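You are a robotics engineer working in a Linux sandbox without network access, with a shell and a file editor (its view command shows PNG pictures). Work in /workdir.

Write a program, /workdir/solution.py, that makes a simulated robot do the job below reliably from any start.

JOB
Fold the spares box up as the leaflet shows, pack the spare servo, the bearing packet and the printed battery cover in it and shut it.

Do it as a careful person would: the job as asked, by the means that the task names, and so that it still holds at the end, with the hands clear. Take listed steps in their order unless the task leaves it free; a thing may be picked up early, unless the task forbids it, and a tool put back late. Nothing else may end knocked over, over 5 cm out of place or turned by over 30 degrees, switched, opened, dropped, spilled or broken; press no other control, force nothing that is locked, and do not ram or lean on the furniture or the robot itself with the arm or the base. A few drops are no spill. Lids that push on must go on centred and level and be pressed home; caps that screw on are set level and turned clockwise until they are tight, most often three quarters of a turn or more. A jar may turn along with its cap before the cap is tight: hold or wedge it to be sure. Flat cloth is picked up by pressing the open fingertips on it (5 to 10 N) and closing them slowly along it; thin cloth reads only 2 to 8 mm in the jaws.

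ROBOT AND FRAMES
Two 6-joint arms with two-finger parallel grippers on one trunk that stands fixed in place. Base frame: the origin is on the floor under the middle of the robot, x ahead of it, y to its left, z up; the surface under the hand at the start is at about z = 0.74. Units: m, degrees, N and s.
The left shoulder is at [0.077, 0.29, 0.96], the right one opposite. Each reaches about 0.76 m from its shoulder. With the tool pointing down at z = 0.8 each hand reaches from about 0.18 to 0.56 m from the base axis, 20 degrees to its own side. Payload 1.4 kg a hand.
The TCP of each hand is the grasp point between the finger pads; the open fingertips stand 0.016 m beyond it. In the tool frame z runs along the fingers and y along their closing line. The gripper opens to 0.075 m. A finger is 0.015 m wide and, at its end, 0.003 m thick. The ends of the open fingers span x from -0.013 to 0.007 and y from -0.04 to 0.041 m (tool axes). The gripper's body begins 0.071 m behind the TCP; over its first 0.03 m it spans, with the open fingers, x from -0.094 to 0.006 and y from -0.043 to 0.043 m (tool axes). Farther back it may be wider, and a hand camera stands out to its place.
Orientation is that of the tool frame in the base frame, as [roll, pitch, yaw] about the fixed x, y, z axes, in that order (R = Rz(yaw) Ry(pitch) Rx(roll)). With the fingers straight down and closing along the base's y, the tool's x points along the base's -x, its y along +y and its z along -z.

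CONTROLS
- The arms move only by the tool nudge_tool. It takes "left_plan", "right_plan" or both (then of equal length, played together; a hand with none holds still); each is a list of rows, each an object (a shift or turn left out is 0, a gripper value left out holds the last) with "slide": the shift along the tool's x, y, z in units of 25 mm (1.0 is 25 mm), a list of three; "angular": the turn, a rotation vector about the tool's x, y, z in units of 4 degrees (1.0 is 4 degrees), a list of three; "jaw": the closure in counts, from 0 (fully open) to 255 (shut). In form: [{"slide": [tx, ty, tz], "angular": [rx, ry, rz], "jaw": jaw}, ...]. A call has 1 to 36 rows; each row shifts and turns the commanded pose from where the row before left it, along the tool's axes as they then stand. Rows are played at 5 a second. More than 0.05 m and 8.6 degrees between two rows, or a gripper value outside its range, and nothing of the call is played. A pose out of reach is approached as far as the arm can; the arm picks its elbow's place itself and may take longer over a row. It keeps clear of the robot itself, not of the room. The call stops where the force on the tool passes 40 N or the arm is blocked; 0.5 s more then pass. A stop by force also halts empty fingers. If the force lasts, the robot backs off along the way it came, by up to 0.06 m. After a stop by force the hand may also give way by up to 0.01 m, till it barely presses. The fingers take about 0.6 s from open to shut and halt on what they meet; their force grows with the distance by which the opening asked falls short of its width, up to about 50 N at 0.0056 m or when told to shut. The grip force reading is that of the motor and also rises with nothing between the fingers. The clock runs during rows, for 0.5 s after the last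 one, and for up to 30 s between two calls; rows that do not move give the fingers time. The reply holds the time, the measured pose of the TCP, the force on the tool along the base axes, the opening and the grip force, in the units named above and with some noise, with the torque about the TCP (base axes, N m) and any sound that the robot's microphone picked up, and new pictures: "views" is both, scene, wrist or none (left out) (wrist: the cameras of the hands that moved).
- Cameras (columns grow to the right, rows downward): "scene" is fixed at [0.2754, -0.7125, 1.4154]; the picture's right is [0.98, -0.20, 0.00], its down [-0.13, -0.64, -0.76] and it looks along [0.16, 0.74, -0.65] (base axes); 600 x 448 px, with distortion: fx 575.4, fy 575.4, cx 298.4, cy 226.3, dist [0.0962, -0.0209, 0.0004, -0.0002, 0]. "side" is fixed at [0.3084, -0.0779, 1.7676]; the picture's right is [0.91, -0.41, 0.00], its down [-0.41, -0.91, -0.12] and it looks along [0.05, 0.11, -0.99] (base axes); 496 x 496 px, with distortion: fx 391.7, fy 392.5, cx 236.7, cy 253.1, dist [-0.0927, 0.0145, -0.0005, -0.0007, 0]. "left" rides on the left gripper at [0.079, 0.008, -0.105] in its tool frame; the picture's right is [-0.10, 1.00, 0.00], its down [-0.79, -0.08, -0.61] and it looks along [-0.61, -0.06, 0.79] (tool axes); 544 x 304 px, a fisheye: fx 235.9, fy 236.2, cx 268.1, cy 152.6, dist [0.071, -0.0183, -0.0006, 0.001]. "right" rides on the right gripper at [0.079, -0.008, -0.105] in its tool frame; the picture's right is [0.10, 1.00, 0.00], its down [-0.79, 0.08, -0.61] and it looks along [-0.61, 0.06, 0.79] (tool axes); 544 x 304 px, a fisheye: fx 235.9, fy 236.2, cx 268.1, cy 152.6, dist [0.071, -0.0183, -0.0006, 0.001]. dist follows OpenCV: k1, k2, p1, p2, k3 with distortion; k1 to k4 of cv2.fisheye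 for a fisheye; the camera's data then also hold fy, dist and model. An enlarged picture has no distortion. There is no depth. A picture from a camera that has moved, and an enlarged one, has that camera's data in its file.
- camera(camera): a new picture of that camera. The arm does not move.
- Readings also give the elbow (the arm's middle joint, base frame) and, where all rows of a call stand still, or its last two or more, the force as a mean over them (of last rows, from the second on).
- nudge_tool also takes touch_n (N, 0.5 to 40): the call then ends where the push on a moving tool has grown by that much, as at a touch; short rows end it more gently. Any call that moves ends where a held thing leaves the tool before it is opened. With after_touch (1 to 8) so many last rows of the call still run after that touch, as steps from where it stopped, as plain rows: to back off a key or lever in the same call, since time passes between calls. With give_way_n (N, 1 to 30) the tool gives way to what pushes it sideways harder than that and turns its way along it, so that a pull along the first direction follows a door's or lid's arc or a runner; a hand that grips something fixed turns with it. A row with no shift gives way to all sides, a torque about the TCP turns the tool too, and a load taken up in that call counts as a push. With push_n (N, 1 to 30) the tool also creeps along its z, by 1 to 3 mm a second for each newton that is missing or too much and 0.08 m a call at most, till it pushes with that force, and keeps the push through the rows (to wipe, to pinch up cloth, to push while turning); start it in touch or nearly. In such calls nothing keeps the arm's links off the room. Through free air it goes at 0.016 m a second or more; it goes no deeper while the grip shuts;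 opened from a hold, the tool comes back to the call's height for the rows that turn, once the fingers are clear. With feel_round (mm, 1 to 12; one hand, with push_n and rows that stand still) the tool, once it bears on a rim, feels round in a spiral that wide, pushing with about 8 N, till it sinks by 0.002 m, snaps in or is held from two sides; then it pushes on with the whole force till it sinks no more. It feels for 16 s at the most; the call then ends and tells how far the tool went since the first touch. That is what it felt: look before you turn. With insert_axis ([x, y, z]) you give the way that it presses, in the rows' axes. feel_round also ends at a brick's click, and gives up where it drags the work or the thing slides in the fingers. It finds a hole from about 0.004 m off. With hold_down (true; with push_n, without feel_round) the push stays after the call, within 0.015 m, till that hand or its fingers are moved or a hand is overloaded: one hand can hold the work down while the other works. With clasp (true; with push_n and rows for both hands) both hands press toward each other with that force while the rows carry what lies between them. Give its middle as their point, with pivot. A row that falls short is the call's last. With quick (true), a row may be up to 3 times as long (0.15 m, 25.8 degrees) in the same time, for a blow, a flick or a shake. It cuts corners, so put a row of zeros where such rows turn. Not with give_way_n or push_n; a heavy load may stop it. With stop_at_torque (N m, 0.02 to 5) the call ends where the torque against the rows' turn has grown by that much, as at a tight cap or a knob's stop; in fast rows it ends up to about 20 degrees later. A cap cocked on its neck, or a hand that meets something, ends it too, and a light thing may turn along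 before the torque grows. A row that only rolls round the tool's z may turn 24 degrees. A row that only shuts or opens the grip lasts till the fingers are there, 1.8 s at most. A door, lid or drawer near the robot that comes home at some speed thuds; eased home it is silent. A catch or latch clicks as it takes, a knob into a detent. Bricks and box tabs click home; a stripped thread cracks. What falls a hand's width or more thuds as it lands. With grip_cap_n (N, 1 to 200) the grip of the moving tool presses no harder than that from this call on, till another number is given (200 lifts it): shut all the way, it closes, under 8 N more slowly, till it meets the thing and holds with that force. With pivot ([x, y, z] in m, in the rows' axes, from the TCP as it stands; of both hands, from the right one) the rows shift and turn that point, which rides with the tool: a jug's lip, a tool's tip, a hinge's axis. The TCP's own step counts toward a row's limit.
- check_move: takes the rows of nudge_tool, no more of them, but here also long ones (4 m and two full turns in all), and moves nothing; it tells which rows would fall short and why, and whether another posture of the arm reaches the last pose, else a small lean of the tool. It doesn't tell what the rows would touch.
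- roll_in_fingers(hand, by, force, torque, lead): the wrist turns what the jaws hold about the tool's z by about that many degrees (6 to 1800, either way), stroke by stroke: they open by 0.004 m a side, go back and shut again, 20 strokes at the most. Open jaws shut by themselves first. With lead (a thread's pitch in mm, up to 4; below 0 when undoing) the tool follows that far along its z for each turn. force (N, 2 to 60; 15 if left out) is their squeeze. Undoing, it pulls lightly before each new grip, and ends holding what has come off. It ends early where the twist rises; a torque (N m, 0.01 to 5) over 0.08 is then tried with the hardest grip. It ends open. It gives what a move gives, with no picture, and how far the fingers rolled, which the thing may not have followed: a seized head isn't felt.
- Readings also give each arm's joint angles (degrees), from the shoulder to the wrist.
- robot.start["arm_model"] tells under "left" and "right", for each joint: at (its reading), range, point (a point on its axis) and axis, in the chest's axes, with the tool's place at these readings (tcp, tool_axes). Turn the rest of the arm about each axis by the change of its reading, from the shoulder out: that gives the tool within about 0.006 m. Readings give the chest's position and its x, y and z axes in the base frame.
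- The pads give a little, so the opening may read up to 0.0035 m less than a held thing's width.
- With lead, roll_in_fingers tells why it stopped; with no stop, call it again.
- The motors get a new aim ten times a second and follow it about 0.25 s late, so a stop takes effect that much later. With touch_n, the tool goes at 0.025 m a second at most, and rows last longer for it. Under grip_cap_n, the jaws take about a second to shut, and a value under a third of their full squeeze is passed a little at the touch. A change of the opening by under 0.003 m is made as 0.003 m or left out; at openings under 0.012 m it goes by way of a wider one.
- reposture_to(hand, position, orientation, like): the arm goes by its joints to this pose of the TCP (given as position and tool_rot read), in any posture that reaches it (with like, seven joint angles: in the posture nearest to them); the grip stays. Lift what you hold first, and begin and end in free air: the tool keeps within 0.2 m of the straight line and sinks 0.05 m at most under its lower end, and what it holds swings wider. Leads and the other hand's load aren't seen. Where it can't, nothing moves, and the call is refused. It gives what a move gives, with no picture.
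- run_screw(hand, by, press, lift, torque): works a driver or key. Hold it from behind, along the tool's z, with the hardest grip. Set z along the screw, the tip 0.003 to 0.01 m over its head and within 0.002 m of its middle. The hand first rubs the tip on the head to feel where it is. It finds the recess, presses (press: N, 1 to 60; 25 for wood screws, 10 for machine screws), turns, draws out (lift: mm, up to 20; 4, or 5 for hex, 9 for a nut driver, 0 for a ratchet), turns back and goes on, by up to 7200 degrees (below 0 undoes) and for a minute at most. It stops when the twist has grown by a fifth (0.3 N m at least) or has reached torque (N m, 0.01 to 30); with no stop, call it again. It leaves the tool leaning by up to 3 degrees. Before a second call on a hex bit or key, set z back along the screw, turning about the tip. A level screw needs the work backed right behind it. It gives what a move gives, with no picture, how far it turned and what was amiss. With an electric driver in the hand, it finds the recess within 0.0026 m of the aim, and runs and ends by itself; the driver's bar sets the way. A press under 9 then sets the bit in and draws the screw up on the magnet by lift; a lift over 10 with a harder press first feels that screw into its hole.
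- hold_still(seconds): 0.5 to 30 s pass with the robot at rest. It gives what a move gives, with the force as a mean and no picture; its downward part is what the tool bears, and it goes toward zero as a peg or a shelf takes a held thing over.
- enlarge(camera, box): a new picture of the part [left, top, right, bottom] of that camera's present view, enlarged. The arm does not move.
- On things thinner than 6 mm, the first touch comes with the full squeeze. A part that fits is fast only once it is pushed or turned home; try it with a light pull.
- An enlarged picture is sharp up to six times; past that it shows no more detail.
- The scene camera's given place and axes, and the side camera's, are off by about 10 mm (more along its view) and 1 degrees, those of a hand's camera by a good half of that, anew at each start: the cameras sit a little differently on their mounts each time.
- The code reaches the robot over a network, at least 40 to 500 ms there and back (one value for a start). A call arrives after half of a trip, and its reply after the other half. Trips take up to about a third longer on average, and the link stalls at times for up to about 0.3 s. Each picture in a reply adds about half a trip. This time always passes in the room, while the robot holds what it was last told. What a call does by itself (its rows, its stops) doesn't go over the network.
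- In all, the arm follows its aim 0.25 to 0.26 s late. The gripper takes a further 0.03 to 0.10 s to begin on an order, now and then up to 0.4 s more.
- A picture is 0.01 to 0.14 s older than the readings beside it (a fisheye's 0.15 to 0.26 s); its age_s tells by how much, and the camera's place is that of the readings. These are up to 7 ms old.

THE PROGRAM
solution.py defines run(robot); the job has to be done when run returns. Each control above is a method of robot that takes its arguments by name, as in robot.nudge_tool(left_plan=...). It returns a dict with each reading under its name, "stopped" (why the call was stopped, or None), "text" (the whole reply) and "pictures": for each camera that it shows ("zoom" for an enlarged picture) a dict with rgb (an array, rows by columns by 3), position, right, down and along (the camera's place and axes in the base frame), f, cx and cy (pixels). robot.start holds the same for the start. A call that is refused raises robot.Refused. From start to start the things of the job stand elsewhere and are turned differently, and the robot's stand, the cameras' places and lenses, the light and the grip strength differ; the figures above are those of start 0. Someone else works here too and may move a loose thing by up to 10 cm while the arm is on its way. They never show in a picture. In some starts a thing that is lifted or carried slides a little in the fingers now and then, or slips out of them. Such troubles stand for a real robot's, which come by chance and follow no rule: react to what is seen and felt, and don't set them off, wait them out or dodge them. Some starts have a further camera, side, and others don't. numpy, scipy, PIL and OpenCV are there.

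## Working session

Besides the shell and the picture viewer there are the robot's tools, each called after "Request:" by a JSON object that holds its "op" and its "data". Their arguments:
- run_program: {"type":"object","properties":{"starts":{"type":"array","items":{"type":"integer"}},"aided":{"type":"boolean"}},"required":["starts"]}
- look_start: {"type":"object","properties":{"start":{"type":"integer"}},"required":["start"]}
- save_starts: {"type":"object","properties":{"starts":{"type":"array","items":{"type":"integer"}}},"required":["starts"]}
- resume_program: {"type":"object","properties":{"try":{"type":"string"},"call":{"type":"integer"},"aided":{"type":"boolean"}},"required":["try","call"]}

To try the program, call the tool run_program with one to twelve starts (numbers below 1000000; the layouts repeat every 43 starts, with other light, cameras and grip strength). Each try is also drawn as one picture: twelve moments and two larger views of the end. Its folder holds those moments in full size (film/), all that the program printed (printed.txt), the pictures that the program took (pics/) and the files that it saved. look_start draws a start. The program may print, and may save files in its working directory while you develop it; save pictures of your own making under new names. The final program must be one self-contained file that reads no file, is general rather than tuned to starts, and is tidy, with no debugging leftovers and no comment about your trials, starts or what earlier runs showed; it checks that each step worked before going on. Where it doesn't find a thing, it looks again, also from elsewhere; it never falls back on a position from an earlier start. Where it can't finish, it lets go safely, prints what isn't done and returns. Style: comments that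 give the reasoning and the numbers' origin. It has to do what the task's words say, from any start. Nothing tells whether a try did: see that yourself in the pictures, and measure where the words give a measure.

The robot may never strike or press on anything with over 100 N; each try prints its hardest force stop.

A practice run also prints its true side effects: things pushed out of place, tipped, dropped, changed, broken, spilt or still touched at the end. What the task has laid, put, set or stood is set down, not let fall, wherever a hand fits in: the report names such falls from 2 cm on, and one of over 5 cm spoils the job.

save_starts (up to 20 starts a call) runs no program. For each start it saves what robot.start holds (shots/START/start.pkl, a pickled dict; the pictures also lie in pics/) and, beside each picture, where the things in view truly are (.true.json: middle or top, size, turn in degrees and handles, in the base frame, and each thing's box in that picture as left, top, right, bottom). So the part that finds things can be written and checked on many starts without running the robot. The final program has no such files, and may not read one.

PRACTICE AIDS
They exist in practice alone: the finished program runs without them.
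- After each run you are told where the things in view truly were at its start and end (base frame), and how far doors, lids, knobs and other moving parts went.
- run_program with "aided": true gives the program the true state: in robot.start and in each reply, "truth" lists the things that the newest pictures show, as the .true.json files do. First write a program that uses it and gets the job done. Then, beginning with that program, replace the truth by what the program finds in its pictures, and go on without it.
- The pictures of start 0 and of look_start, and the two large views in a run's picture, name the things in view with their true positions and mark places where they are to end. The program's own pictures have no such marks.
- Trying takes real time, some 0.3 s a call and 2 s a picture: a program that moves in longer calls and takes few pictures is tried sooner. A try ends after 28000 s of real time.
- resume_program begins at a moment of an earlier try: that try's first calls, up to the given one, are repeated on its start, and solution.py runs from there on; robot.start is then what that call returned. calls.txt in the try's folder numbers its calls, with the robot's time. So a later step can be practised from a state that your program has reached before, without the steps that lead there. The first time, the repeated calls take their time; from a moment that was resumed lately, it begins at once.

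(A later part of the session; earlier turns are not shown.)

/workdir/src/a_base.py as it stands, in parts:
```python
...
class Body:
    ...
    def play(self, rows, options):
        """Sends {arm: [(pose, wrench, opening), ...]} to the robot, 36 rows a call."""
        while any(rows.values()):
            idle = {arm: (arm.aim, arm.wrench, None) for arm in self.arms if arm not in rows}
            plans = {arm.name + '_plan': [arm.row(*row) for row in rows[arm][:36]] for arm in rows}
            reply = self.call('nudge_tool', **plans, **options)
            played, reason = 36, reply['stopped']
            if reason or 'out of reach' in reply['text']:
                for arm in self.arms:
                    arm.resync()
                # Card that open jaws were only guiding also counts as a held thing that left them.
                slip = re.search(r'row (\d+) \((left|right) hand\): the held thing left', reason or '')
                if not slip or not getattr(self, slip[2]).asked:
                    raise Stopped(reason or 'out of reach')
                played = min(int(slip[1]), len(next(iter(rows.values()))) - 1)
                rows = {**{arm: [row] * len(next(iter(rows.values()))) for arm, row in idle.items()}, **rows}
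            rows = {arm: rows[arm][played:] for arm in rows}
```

```bash
cd /workdir; for s in 2 5 9 11 14 8 3 13; do f=runs/073_start$s/log.txt; echo "$s: $(sed '/== packed/q' $f | grep 'NOTE\|BACK\|REACH\|draw' | sed 's/; the comm.*//; s/   NOTE//; s/stopped in row//; s/the held thing//; s/heard://;s/q\[.*//' | cut -c1-70 | head -8| tr -s ' ' | tr '\n' ';') lag: $(grep ' grip ' $f | grep -o 'lag[^]]*]' | tr '\n' ' ') m>.1: $(sed '/== packed/q' $f | grep -o 'LOOK m0.[1-9][0-9]' | cut -c7- | tr '\n' ' ') looks $(grep -c LOOK $f) strokes $(grep -c stroke $f)"; done; grep -c reposture runs/073_start13/calls.txt; grep reposture runs/073_start13/calls.txt | tr '\n' ' '
```

```text
2:  29 4 (left hand): left the tool; BACK OFF ['take', 'move'] 4 (left hand): ; 242 click, click; REACH 322 left miss 4 elbow 57 ; REACH 323 left miss 4 elbow 57 ; lag:  m>.1:  looks 25 strokes 6
5:  227 click, click; REACH 238 left miss 0 elbow 28 ; REACH 242 left miss 0 elbow 35 ; REACH 358 left miss 0 elbow 35 ; REACH 362 left miss 16 elbow 31 ;375 draw bearing packet [443.7 126.8] -> [422. 114.]; REACH 403 left miss 0 elbow 32 ; lag: lag[3. 1. 4.] lag[4. 4. 3.]  m>.1:  looks 29 strokes 5
9: 216 draw bearing packet [700.8 113.6] -> [500. 210.]; 254 3 (right hand): left the tool; 260 click, click; REACH 380 right miss 5 elbow 57 ; REACH 381 right miss 5 elbow 58 ; lag: lag[ 3. -2.  4.] lag[ 3. -1.  5.] lag[4. 1. 5.] lag[3. 1. 4.]  m>.1:  looks 29 strokes 5
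11:  REACH 44 left miss 0 elbow 35 ; 211 3 (right hand): left the tool; 217 click, click; REACH 318 left miss 2 elbow 56 ; REACH 319 left miss 2 elbow 56 ; lag: lag[2. 1. 5.] lag[ 2. -1.  5.] lag[2. 1. 5.]  m>.1:  looks 24 strokes 6
14:  202 3 (right hand): left the tool; 208 click, click; REACH 305 right miss 6 elbow 58 ; REACH 306 right miss 6 elbow 59 ; lag:  m>.1:  looks 26 strokes 7
8:  BACK OFF ['<lambda>', 'shift'] the grip has missed; REACH 94 left miss 0 elbow 31 ; 294 click, click; 337 1 (left hand): left the tool; BACK OFF ['bring', 'move'] 1 (left hand): ; REACH 393 right miss 4 elbow 57 ; REACH 394 right miss 4 elbow 57 ; lag: lag[ 4. -2.  4.] lag[4. 1. 4.]  m>.1:  looks 28 strokes 6
3:  226 click, click; lag: lag[5. 3. 3.] lag[ 4. -2.  2.] lag[ 5. -0.  3.]  m>.1:  looks 39 strokes 10
13:  REACH 27 left miss 0 elbow 21 ; REACH 28 left miss 0 elbow 35 ; REACH 30 left miss 0 elbow 34 ; 208 click, click; REACH 309 right miss 3 elbow 56 ; REACH 310 right miss 3 elbow 56 ; lag: lag[ 4. -3.  5.] lag[6. 1. 3.] lag[ 4. -5.  4.] lag[ 4. -4.  4.] lag[ 4. -4.  5.]  m>.1:  looks 29 strokes 6
4
11 33.1 s reposture_to 19 57.2 s reposture_to 416 1105.9 s reposture_to 418 1110.7 s reposture_to 
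```

```bash
cd /workdir && wc -l src/*.py
```

```text
  305 src/a_base.py
  174 src/b2_table.py
  122 src/b3_fit.py
  315 src/b_vision.py
  532 src/c_steps.py
  324 src/d_job.py
   98 src/z_dev.py
 1870 total
```

```bash
cd /workdir && cat src/a_base.py
```

```text
import re
from contextlib import suppress
from itertools import product

import cv2
import numpy as np
from scipy.optimize import least_squares
from scipy.spatial.transform import Rotation


# ------------------------------------------------------------------ geometry
# Lengths are in mm and angles in degrees; a pose is a 4 x 4 matrix.

def vec(*a):
    return np.array(a[0] if len(a) == 1 else a, float)


def rot(v):
    """Rotation matrix of a rotation vector."""
    return cv2.Rodrigues(np.radians(vec(v)))[0]


def rotvec(R):
    return Rotation.from_matrix(R).as_rotvec(degrees=True)


def Rx(a):
    return rot([a, 0, 0])


def Ry(a):
    return rot([0, a, 0])


def Rz(a):
    return rot([0, 0, a])


def pose(R=np.eye(3), p=(0, 0, 0)):
    M = np.eye(4)
    M[:3, :3], M[:3, 3] = R, p
    return M


def inv(M):
    return pose(M[:3, :3].T, -M[:3, :3].T @ M[:3, 3])


def apply(M, points):
    return np.asarray(points, float) @ M[:3, :3].T + M[:3, 3]


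def about(point, R):
    """The turn R about a point."""
    return pose(R, vec(point) - R @ vec(point))


def twist(x):
    return pose(rot(x[3:6]), x[:3])


def gap(a, b):
    """Shift and turn, in the outer frame, that lead from pose a to pose b."""
    return np.r_[b[:3, 3] - a[:3, 3], rotvec(b[:3, :3] @ a[:3, :3].T)]


def on_table(x, y, yaw):
    return pose(Rz(yaw), (x, y, TABLE))


def yaw_of(M):
    return np.degrees(np.arctan2(M[1, 0], M[0, 0]))


def route(a, b):
    """Nine poses on the table, in even steps from a to b."""
    d = gap(a, b)
    return [on_table(*(a[:2, 3] + t * d[:2]), yaw_of(a) + t * d[5]) for t in np.linspace(0, 1, 9)]


TABLE = 740.0
DOWN = np.diag([-1.0, 1.0, -1.0])        # fingers down, closing along y
MIRROR = np.diag([1.0, -1.0, 1.0, 1.0])  # makes a left-hand pose of a right-hand one
TIP = pose(p=(0, 0, 16))                 # the fingers' ends, seen from the TCP
OPEN = 75.0


class Failed(Exception):
    """A part of the job could not be done."""


class Stopped(Exception):
    """A move ended early: on a force, at the end of its reach, or as its load slipped out."""


# ---------------------------------------------------------------------- arms

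def tool_step(a, b):
    """The TCP's shift and turn, in its own axes, between two poses of the fingertips."""
    return gap(np.eye(4), TIP @ inv(a) @ b @ inv(TIP))


def as_row(x):
    return {'slide': (x[:3] / 25).round(5).tolist(), 'angular': (x[3:] / 4).round(5).tolist()}


class Arm:
    """One arm. Its poses are those of the point midway between the fingers' ends."""

    JOINTS = [0, 1, 3, 4, 5, 6]          # the model's third joint is a dummy
    # How far each joint trails its command in the direction it last moved (its friction
    # over its stiffness); found by comparing commanded with measured joint angles.
    TRAIL = vec(0.24, 0.94, 0.57, 0.62, 0.48, 0.41)
    # The joints' stiffness in N mm per radian: the slope of their torque over their lag.
    STIFFNESS = vec(80, 80, 80, 10, 10, 10) * 1e3
    wrench = np.zeros(6)                 # force (N) and torque (N mm) that the hand is to exert
    asked = OPEN                         # the opening that the jaws were last told to take

    def __init__(self, name, start):
        self.name = name
        self.side = 1 if name == 'left' else -1
        model, chest = start['arm_model'][name], vec(start['chest position'])
        self.q0 = vec(model['at'])[self.JOINTS]
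        self.range = vec(model['range'])[self.JOINTS]
        self.points = (vec(model['point'])[self.JOINTS] + chest) * 1e3
        self.axes = vec(model['axis'])[self.JOINTS]
        self.axes /= np.linalg.norm(self.axes, axis=1)[:, None]
        axes = Rotation.from_matrix(vec(model['tool_axes']).T).as_matrix()
        self.home = pose(axes, (vec(model['tcp']) + chest) * 1e3) @ TIP
        self.offset = np.zeros(6)        # true joint angles minus the readings
        self.mount = np.eye(4)           # true camera pose in its nominal frame
        self.read(start)
        self.resync()

    def forward(self, q):
        """Pose and Jacobian (per degree) at the joint angles q."""
        M, points, axes = np.eye(4), [], []
        for point, axis, angle in zip(self.points, self.axes, q - self.q0):
            points.append(apply(M, point))
            axes.append(M[:3, :3] @ axis)
            M = M @ about(point, rot(axis * angle))
        M = M @ self.home
        return M, np.vstack([np.radians(np.cross(axes, M[:3, 3] - points)).T, vec(axes).T])

    def solve(self, target, q, margin=2.0):
        """Joint angles near q for a pose, a margin inside their range, and the miss in mm."""
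        weight = vec(1, 1, 1, 2, 2, 2)
        low = self.range[:, 0] + self.offset + margin
        high = self.range[:, 1] + self.offset - margin
        for _ in range(30):
            M, J = self.forward(q)
            e, J = gap(M, target) * weight, J * weight[:, None]
            if np.linalg.norm(e) < 0.05:
                break
            pull = J.T @ e
            J = J * ~((q <= low) & (pull < 0) | (q >= high) & (pull > 0))
            dq = np.linalg.solve(J.T @ J + 0.01 * np.eye(6), J.T @ e)
            if np.abs(dq).max() < 0.002:
                break
            q = np.clip(q + dq * min(1, 20 / np.abs(dq).max()), low, high)
        return q, np.linalg.norm(e)

    def read(self, reply):
        n = self.name
        R = Rotation.from_euler('xyz', reply[n + '_tool_rot'], degrees=True).as_matrix()
        self.reading = pose(R, vec(reply[n + '_position']) * 1e3) @ TIP
        self.q = vec(reply[n + '_joint angles'])[self.JOINTS]
        self.width = reply[n + '_gripper_width'] * 1e3
        self.grip = reply[n + '_finger_force']
        self.force = vec(reply[n + '_wrist_force'])

    def corrected(self, q, reading, offset):
        return self.forward(q + offset)[0] @ inv(self.forward(q)[0]) @ reading

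    @property
    def now(self):
        """Where the fingertips truly are."""
        return self.corrected(self.q, self.reading, self.offset)

    def resync(self):
        """After a stop the robot takes the measured pose for its command. The arm then settles
        by some millimetres, so the command is only roughly known till the next reposture."""
        self.sent, self.adrift = self.reading, True
        self.aim, self.aim_q, self.lead = self.now, self.q + self.offset, np.zeros(6)
        self.wrench = np.zeros(6)

    def calibrate(self, offset, mount):
        self.aim_q = self.aim_q + offset - self.offset
        self.aim, self.offset, self.mount = self.forward(self.aim_q)[0], offset, mount

    def spring(self, q, wrench):
        """How far the joints' commands must lie beyond q for the hand to exert a wrench."""
        J = self.forward(q)[1]
        return np.degrees((np.degrees(J[:3].T) @ wrench[:3] + J[3:].T @ wrench[3:]) / self.STIFFNESS)

    def row(self, target, wrench, opening):
        """The row that brings the fingertips to a pose and has them exert a wrench there."""
        q, _ = self.solve(target, self.aim_q)
        self.lead = np.clip(self.lead + 2 * (q - self.aim_q), -self.TRAIL, self.TRAIL)
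        x = tool_step(self.sent, self.forward(q - self.offset + self.lead + self.spring(q, wrench))[0])
        # A row may go 50 mm and 8.6 degrees; what is left over goes into the next one.
        x /= max(1, np.linalg.norm(x[:3]) / 49, np.linalg.norm(x[3:]) / 8.5)
        self.aim, self.aim_q, self.wrench = target, q, wrench
        self.sent = self.sent @ inv(TIP) @ twist(x) @ TIP
        if opening is None:
            return as_row(x)
        self.asked = opening
        return {**as_row(x), 'jaw': int(round(255 * np.clip(1 - opening / OPEN, 0, 1)))}

    def facing(self, point):
        """The direction in which the arm points when it reaches for a point."""
        return np.degrees(np.arctan2(*(point[:2] - self.points[0, :2])[::-1]))

    def spans(self, target):
        """Whether a pose is within the joints' ranges, the elbow bent enough to be exact."""
        q, miss = self.solve(target, self.aim_q)
        return miss < 1 and q[2] > 33


class Way:
    """A waypoint: a pose (None stays), an opening (None stays), and a force that the point
    `finger` mm along the closing line is to exert. All are reached by degrees."""

    def __init__(self, pose=None, width=None, force=(0, 0, 0), finger=0.0):
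        self.pose, self.width = pose, width
        self.wrench = np.r_[force, np.cross(pose[:3, 1] * finger, force) if finger else (0, 0, 0)]


class Body:
    """Both arms, moved through lists of fingertip poses."""

    def __init__(self, robot):
        self.robot = robot
        self.left, self.right = Arm('left', robot.start), Arm('right', robot.start)
        self.arms = (self.left, self.right)
        self.reply = robot.start
        self.clicks = 0

    def call(self, control, **arguments):
        self.reply = getattr(self.robot, control)(**arguments)
        self.clicks += self.reply['text'].count('click')
        for arm in self.arms:
            if arm.name + '_position' in self.reply:
                arm.read(self.reply)
        return self.reply

    def reaches(self, arm, target):
        """Whether a hand can come down to a pose without meeting the robot itself."""
        if not arm.spans(target):
            return False
        end = arm.forward(arm.solve(target, arm.aim_q)[0] - arm.offset)[0]
        above = pose(p=(0, 0, 60)) @ end
        rows = [as_row(tool_step(a, b)) for a, b in ((arm.sent, above), (above, end))]
        return 'fall short' not in self.call('check_move', **{arm.name + '_plan': rows})['text']

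    def reposture(self, arm, target):
        """Sends an arm to a pose in absolute terms, which makes its command known again."""
        q, _ = arm.solve(target, arm.q0)
        sent = arm.forward(q - arm.offset)[0]
        tcp = sent @ inv(TIP)
        self.call('reposture_to', hand=arm.name, position=(tcp[:3, 3] / 1e3).tolist(),
                  orientation=Rotation.from_matrix(tcp[:3, :3]).as_euler('xyz', degrees=True).tolist(),
                  like=np.insert(q - arm.offset, 2, 0).tolist())
        arm.resync()
        arm.sent, arm.aim, arm.aim_q, arm.adrift = sent, target, q, False

    def move(self, paths, step=20.0, turn=6.0, rest=0, **options):
        """Plays {arm: [pose or Way, ...]}, at most step mm, turn degrees and 4 N a row."""
        paths = {arm: [w if isinstance(w, Way) else Way(w) for w in path] for arm, path in paths.items()}
        rows = {arm: [(arm.aim, arm.wrench, None)] for arm in paths}
        opening = {arm: arm.width for arm in paths}
        for ways in zip(*paths.values()):
            legs = []
            for arm, way in zip(paths, ways):
                first, wrench, _ = rows[arm][-1]
                legs.append((arm, way, first, gap(first, first if way.pose is None else way.pose), wrench))
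            count = max(max(np.linalg.norm(d[:3]) / step, np.linalg.norm(d[3:]) / turn,
                            np.linalg.norm((way.wrench - wrench)[:3]) / 4) for _, way, _, d, wrench in legs)
            count = max(1, int(np.ceil(count - 1e-6)))
            for arm, way, first, d, wrench in legs:
                rows[arm] += [(pose(rot(d[3:] * t) @ first[:3, :3], first[:3, 3] + d[:3] * t),
                               wrench + (way.wrench - wrench) * t,
                               None if way.width is None else opening[arm] + (way.width - opening[arm]) * t)
                              for t in np.arange(1, count + 1) / count]
                if way.width is not None:
                    opening[arm] = way.width
        self.play({arm: rows[arm][1:] + rows[arm][-1:] * rest for arm in paths}, options)

    def play(self, rows, options):
        """Sends {arm: [(pose, wrench, opening), ...]} to the robot, 36 rows a call."""
        while any(rows.values()):
            idle = {arm: (arm.aim, arm.wrench, None) for arm in self.arms if arm not in rows}
            plans = {arm.name + '_plan': [arm.row(*row) for row in rows[arm][:36]] for arm in rows}
            reply = self.call('nudge_tool', **plans, **options)
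            played, reason = 36, reply['stopped']
            if reason or 'out of reach' in reply['text']:
                for arm in self.arms:
                    arm.resync()
                # Card that open jaws were only guiding also counts as a held thing that left them.
                slip = re.search(r'row (\d+) \((left|right) hand\): the held thing left', reason or '')
                if not slip or not getattr(self, slip[2]).asked:
                    raise Stopped(reason or 'out of reach')
                played = min(int(slip[1]), len(next(iter(rows.values()))) - 1)
                rows = {**{arm: [row] * len(next(iter(rows.values()))) for arm, row in idle.items()}, **rows}
            rows = {arm: rows[arm][played:] for arm in rows}
```

```bash
cd /workdir && sed -n 1,330p src/c_steps.py
```

```text
# ------------------------------------------------------------ hands and eyes
# Hand poses are written for the right hand and mirrored for the left.

def tips(u, v, z, R=DOWN, finger=0.0):
    """The hand's pose that puts the point `finger` mm along the closing line at (u, v, z)."""
    return pose(R, vec(u, v, z) - R[:, 1] * finger)


def mirrored(arm, M):
    return MIRROR @ M @ MIRROR if arm.side > 0 else M


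def raised(M, by):
    return pose(p=(0, 0, by)) @ M


def cos(a):
    return np.cos(np.radians(a))


def sin(a):
    return np.sin(np.radians(a))


def rest_of(most):
    """The angle to which a crease springs back from `most`; measured from 65 to 172 degrees."""
    return 0.545 * (most - 7.5)


PARK = tips(290, -270, 900, Rx(10) @ DOWN)
ASTRIDE = Ry(10) @ DOWN                          # on a side wall, clear of the back ears
FORWARD = Ry(-42) @ Rx(28) @ Rz(90) @ DOWN       # at the box's front, clear of the robot's stand


class Worker(Body):
    """The robot with what it knows: the box's pose, its creases' angles and the items."""

    def __init__(self, robot):
        super().__init__(robot)
        self.box, self.angles = on_table(400, 0, 0), dict.fromkeys(PANELS, 0.0)
        self.items = list_items()

    def other(self, arm):
        return self.left if arm is self.right else self.right

    def at(self, arm, *place, **options):
        """A pose given in the box's frame."""
        return self.box @ mirrored(arm, tips(*place, **options))

    def way(self, arm, place, R=DOWN, width=None, finger=0.0, force=(0, 0, 0)):
        """A waypoint given in the box's frame."""
        force = self.box[:3, :3] @ (vec(force) * (1, -arm.side, 1))
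        return Way(self.at(arm, *place, R, finger), width, force, -finger * arm.side)

    def travel(self, paths, **options):
        self.move(paths, step=30, turn=7, **options)

    def park(self, *arms):
        self.travel({arm: [Way(mirrored(arm, PARK), OPEN)] for arm in arms or self.arms})
        for arm in arms or self.arms:
            if arm.adrift:
                self.reposture(arm, mirrored(arm, PARK))

    def back_off(self):
        """Lets go of the card and draws each hand out along its fingers, then up and aside."""
        self.move({arm: [Way(arm.now, max(arm.width, 30))] for arm in self.arms}, rest=3)
        for arm in self.arms:
            for lift in (False, True):
                short = max(TABLE + 130 - arm.aim[2, 3], 0)
                with suppress(Stopped):
                    self.move({arm: [raised(arm.aim, short) if lift else
                                     arm.aim @ pose(p=(0, 0, -min(short, 45)))]}, step=12)
        for arm in sorted(self.arms, key=lambda arm: -arm.aim[1, 3] * arm.side):
            with suppress(Stopped):
                self.travel({arm: [Way(raised(mirrored(arm, PARK), 40), OPEN)]})
            self.reposture(arm, mirrored(arm, PARK))

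    def slide(self, paths, press):
        """Presses shut fingertips on a thing and draws it along {arm: poses}: they grip it better
        than the table does, whose friction (0.6) the soft arms are told to pull against."""

        def pulling(a, b):
            d = gap(a, b)[:2]
            return Way(b, force=(*(0.55 * press * d / max(np.linalg.norm(d), 1)), -press))

        def both(legs, **options):
            self.move({arm: legs(path) for arm, path in paths.items()}, **options)

        both(lambda path: [Way(raised(path[0], z), 0) for z in (70, 12)], turn=7, grip_cap_n=200)
        both(lambda path: [path[0], Way(path[0], force=(0, 0, -press))], step=3)
        self.note('pressed', *paths)
        both(lambda path: [pulling(a, b) for a, b in zip(path, path[1:])], step=6, rest=2)
        self.note('slid', *paths)
        both(lambda path: [Way(path[-1], force=(0, 0, -3)), *(raised(path[-1], z) for z in (3, 15, 80))])

    def view_from(self, places, width=OPEN):
        """Takes the hands to {arm: pose} and returns their cameras' pictures from there."""
        self.travel({arm: [Way(M, width)] for arm, M in places.items()}, rest=3, views='wrist')
        shown = self.reply.get('pictures', {})
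        return [Picture(shown.get(arm.name) or self.call('camera', camera=arm.name)['pictures'][arm.name], arm)
                for arm in places]

    def survey(self, ahead=0):
        """Pictures of the table from above; what the fingers hide in one, the next one shows."""
        return [picture for M in (tips(250 + ahead, -140, 960), tips(390, -200 + ahead, 930), PARK)
                for picture in self.view_from({arm: mirrored(arm, M) for arm in self.arms})]

    def learn_arms(self):
        """Finds the blank and uses its outline to learn where hands and cameras truly are."""
        pictures = []
        for ahead in (0, 50):
            pictures += self.survey(ahead)
            self.box, score = match_blank(pictures[-6:], self.box, 200, 60)
            self.note(f'blank {score:.2f}')
            if score < 0.35:
                continue
            for arm in self.arms:
                for M in (tips(300, -80, 950), tips(360, -120, 815, Rx(-18) @ DOWN),
                          tips(360, -30, 820, Rx(45) @ DOWN), tips(460, -90, 820, Ry(-15) @ DOWN),
                          tips(340, -40, 825, Rz(90) @ DOWN), tips(340, -60, 830, Rx(35) @ Rz(90) @ DOWN)):
                    pictures += self.view_from({arm: mirrored(arm, M)})
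                self.park(arm)
            self.box, share = calibrate(pictures[-18:], self.box)
            self.note(f'cal {share:.2f}')
            if share > 0.6:
                return
        raise Failed('the flat blank was not found')

    def over_box(self, arms, u, apart=105, height=300):
        """Pictures of the box about its point u. The cameras see it 17 degrees off the fingers'
        direction, in the half of the picture that the shut fingers leave free."""
        x, y, _ = apply(self.box, (u, 0, 0))
        tilt = np.clip((x - 380) / 8, 0, 30)
        R = Ry(-tilt) @ DOWN
        behind = height * sin(tilt + 17) / cos(tilt + 17)
        return self.view_from({arm: pose(R, vec(np.clip(x - behind, 190, 330), np.clip(y, -130, 130) + apart * arm.side,
                                                TABLE + height) - R @ (79, 0, -121)) for arm in arms}, 0)

    def measure(self, pictures, doubted):
        """Takes the box's pose and creases from pictures; False if they fit badly."""
        self.box, self.angles, misfit = fit_box(pictures, self.box, self.angles, doubted)
        self.note(f'LOOK m{misfit:.2f}', doubted=doubted)
        return misfit < 0.15             # a right fit gives under 0.1, a wrong panel about 0.2

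    def look(self, *doubted, u=0):
        """Measures the box's pose and the doubted creases, and notes where the loose items lie.
        If the box has moved far or looks otherwise than expected, it is looked at again."""
        for ahead, height in ((0, 300), (0, 300), (-40, 330), (60, 330), (0, 280)):
            before = self.box
            pictures = self.over_box(self.arms, u + ahead, height=height)
            if not self.measure(pictures, doubted):
                doubted = list(PANELS)[1:]
            elif np.linalg.norm(gap(before, self.box)[:2]) < 35:
                break
        else:
            raise Failed('the box was not recognised')
        self.park()
        self.mark_card(pictures)
        for item in self.items:
            if not self.is_packed(item):
                locate(item, pictures, self.table, 0.75)

    def is_packed(self, item):
        u, v, _ = apply(inv(self.box), item.pose[:3, 3])
        return self.angles['inner'] > 70 and abs(u) < 50 and abs(v) < 75

    def mark_card(self, pictures):
        for picture in pictures:
            picture.panels = {name: self.box @ M for name, M in fold(self.angles).items()}
        return pictures


# ------------------------------------------------------------------- folding

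class Folder(Worker):
    """The moves on the card. All creases spring back, so each is bent well past its angle."""

    def hold(self, arm, u=0, v=-40, lean=0, width=56):
        """Presses the card down with two fingertips, the hand leaning out of the other's way."""
        R = Ry(-lean) @ Rx(30) @ Rz(90) @ DOWN
        self.travel({arm: [self.way(arm, p, R, width) for p in ((u, v - 30, 110), (u, v, 50), (u, v, 12))]})
        self.move({arm: [self.way(arm, (u, v, 1), R)]}, step=3)
        self.move({arm: [self.way(arm, (u, v, 0), R, force=(0, 0, -22))]})
        self.note('hold', arm)

    def unhold(self, arm):
        """The working hand leaves first, then the holding one."""
        self.park(self.other(arm))
        self.move({arm: [raised(arm.aim, 2), raised(arm.aim, 50), pose(p=(0, 30 * arm.side, 110)) @ arm.aim]}, step=15)
        self.park(arm)

    def drag(self, places):
        """Slides the flat blank through a list of poses, a hand on each of its side panels."""

        def path(arm):
            # Nearer than x = 275 the arm would meet the robot's trunk.
            u = np.clip(275 - min(apply(M, (0, 108 * arm.side, 0))[0] for M in places), 10, 48)
            points = vec([apply(M, (u, 108 * arm.side, CARD)) for M in places])
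            far = np.linalg.norm(points[:, :2] - arm.points[0, :2], axis=1)
            leans = np.clip((far - 410) / 3.3, 0, 30)            # each degree adds 3.3 mm of reach
            return [pose(Ry(-lean) @ Rx(-15 * arm.side) @ DOWN, point) for lean, point in zip(leans, points)]

        self.slide({arm: path(arm) for arm in self.arms}, 9)
        self.box = places[-1]

    def fold_up(self, arm, name, u, hinge, depth, length, most, lean, extra):
        """Folds a panel, `length` long and from v = -hinge to depth mm farther out, up and over.

        A crease yields at about 1 N mm for each mm of its length; that sets the push."""

        def finger(angle, radius, tilt, along=0.0, across=0.0, down=0.0, width=OPEN):
            c, s = cos(angle), sin(angle)
            R = Rx(tilt) @ Ry(-lean * np.clip(angle / 90 - 0.5, 0, 1)) @ DOWN
            return self.way(arm, (u, -hinge - radius * c, radius * s), R, width, -width / 2,
                            (0, along * c + across * s, across * c - along * s - down))

        def lifted():
            """One stroke that pushes against the flat panel's edge and takes it up by friction.
            The flatter the finger stands on the table, the more of the 1.6 mm edge it gets."""
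            self.move({arm: [finger(14, depth + 10, 3)]})
            self.move({arm: [finger(0, depth + 7, 3), finger(0, depth + 7, 3, down=6)]}, step=3)
            self.move({arm: [finger(0, depth, 3, along=11, down=6), finger(0, depth, 3, along=11)]}, step=2)
            self.move({arm: [finger(a, depth, np.interp(a, (12, 33), (3, 26)), along=np.interp(a, (16, 33), (11, 7)),
                                    across=length / depth * min(a / 18, 1))
                             for a in (2, 4, 6, 8, 10, 12, 14, 17, 21, 26, 33)]}, turn=8)
            self.note('stroke', arm)
            # Slipped off, the finger follows its 7 N some 28 mm; on the edge, 7 to 17 mm.
            if np.linalg.norm(gap(arm.now, arm.aim)[:3]) < 22:
                return True
            self.move({arm: [finger(40, depth + 20, 15)]})
            return False

        self.travel({arm: [finger(40, depth + 45, 3)]})
        if self.angles[name] > 12:
            below = np.clip(self.angles[name] - 25, 3, 40)
            self.move({arm: [finger(below, depth + 14, 15), finger(below, depth - 8, 25), finger(45, depth - 8, 25)]}, step=8)
        elif not any(lifted() for _ in range(6)):
            self.travel({arm: [finger(60, depth + 45, 25)]})
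            return
        radius = depth - 10
        self.move({arm: [finger(a, radius, np.interp(a, (130, 170), (25, 15)), width=20,
                                across=1.1 * length / radius + extra * np.clip((a - 130) / 25, 0, 1))
                         for a in np.linspace(55, most, 12)]}, step=7, rest=3)
        self.note('most', arm)
        self.move({arm: [finger(a, radius + 2, 25, width=20) for a in np.linspace(most - 20, 65, 5)]
                   + [finger(60, depth + 45, 25)]}, step=14)
        self.note('folded', arm)

    def fold_side(self, arm):
        """The last degrees take 7 N more: the ears then meet the base and are bent outward."""
        self.hold(self.other(arm), 10)
        self.fold_up(arm, arm.name + ' side', 0, 86, 54, 120, 168, 0, 7)
        self.unhold(self.other(arm))

    def fold_wing(self, arm):
        self.hold(self.other(arm), 170, lean=5)
        self.fold_up(arm, arm.name + ' wing', 182, 82.4, 47.1, 106, 176, 12, 3)
        self.unhold(self.other(arm))

    def on_wall(self, arm, side, u, z, width=None, R=ASTRIDE, ear=(0, 0), press=0):
        """A waypoint with the jaws astride a side wall that stands at `side` degrees, or astride
        its ear = (end, angle)."""
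        M = about((0, -86, CARD / 2), Rx(90 - side)) @ about((59.7 * ear[0], -86, 0), Rz(ear[0] * ear[1])) \
            @ tips(u, -86, z, R)
        return Way(self.box @ mirrored(arm, M), width, (0, 0, -press))

    def turn_ear(self, arm, end, first, start, most, R=DOWN, out=45):
        """Takes an ear that stands at `first` degrees by its faces, the jaws set for `start`
        degrees, and turns it to `most`. Merely pushing it would lean the side wall in."""
        side, rest = self.angles[arm.name + ' side'], rest_of(most)

        def jaws(side, angle, z, width, askew=0):
            return self.on_wall(arm, side, end * (59.7 + out), z, width, Rz(end * askew) @ R, (end, angle))

        self.travel({arm: [self.way(arm, (70 * end, -90, 110)), jaws(side, first, 100, 44, start - first),
                           jaws(side, first, 70, 44, start - first)]})
        self.move({arm: [jaws(side, first, 24, 44, start - first)]}, step=12)
        self.move({arm: [jaws(side, start, 24, 0)]}, step=3, rest=4, grip_cap_n=200)
        self.move({arm: [jaws(83, a, 24, 0) for a in np.linspace(start, most, int((most - start) / 6) + 1)]}, turn=7, rest=2)
        self.note('turned', arm)
        self.move({arm: [jaws(80, a, 24, 0) for a in np.linspace(most, rest, int((most - rest) / 7) + 1)]}, turn=8)
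        self.move({arm: [jaws(side, rest, z, 24) for z in (24, 24, 85)]}, step=18)
        self.note('ear', arm)

    def fold_back_ear(self, arm):
        """The wrist can turn this ear only to 120 degrees; it is then pinched against its wall."""
        wall = -86 - 54 * cos(self.angles[arm.name + ' side'])

        def jaws(u, width, z=26, outer=wall - 7, push=0):
            R = Ry(-np.interp(u, (80, 105), (0, 8))) @ DOWN      # the lean adds to the reach
            return self.way(arm, (u, outer, z), R, width, -width / 2, (-push, 0, 0))

        # The front wall may overhang the table, so the box is held by its other side, leaned out.
        self.grip_walls(self.other(arm), u=-15, upright=73, press=18)
        ear = self.angles[arm.name + ' back ear']
        if ear < 50:
            self.turn_ear(arm, 1, ear, ear, 120, out=30)
        self.move({arm: [jaws(105, 42, 85), jaws(105, 42)]}, step=18, turn=8)
        self.move({arm: [jaws(80, 42), jaws(55, 44, push=2.5), jaws(22, 44, push=2)]}, step=6)
        self.move({arm: [jaws(20, 24, outer=-92), jaws(18, 0, outer=-89)]}, step=6, rest=4, grip_cap_n=25)
        self.note('pinched', arm)
        self.move({arm: [jaws(22, 42), jaws(55, 46), jaws(74, 46), jaws(74, 46, 95)]}, step=12)
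        self.park(arm)
        self.let_go(self.other(arm), u=-15, upright=self.angles[self.other(arm).name + ' side'])

    def fold_front_ear(self, arm):
        """Two grips, the second with the hand turned round, fit the wrist's range."""
        self.hold(self.other(arm), 112, width=30)
        ear = self.angles[arm.name + ' front ear']
        if ear < 15:
            self.turn_ear(arm, -1, ear, ear, 60)
            ear = rest_of(60) - 3
        self.turn_ear(arm, -1, ear, max(ear, 55), 167, Rz(180) @ DOWN, 42)
        self.travel({arm: [self.way(arm, (-50, -110, 120), Rz(45) @ DOWN)]})
        self.unhold(self.other(arm))

    def grip_walls(self, *arms, u=0, z=24, R=ASTRIDE, upright=92, press=0):
        """Takes side walls from above and stands them upright."""

        def jaws(width, *heights):
            return {arm: [self.on_wall(arm, self.angles[arm.name + ' side'], u, h, width, R) for h in heights]
                    for arm in arms}

        self.travel(jaws(40, 105, 68))
        self.move(jaws(40, z), step=12)
        self.move(jaws(0, z), rest=4, grip_cap_n=200)
        self.move({arm: [self.on_wall(arm, upright, u, z, 0, R, press=press)] for arm in arms})
        if press:                        # the box slides a little with the hand that leans on it
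```

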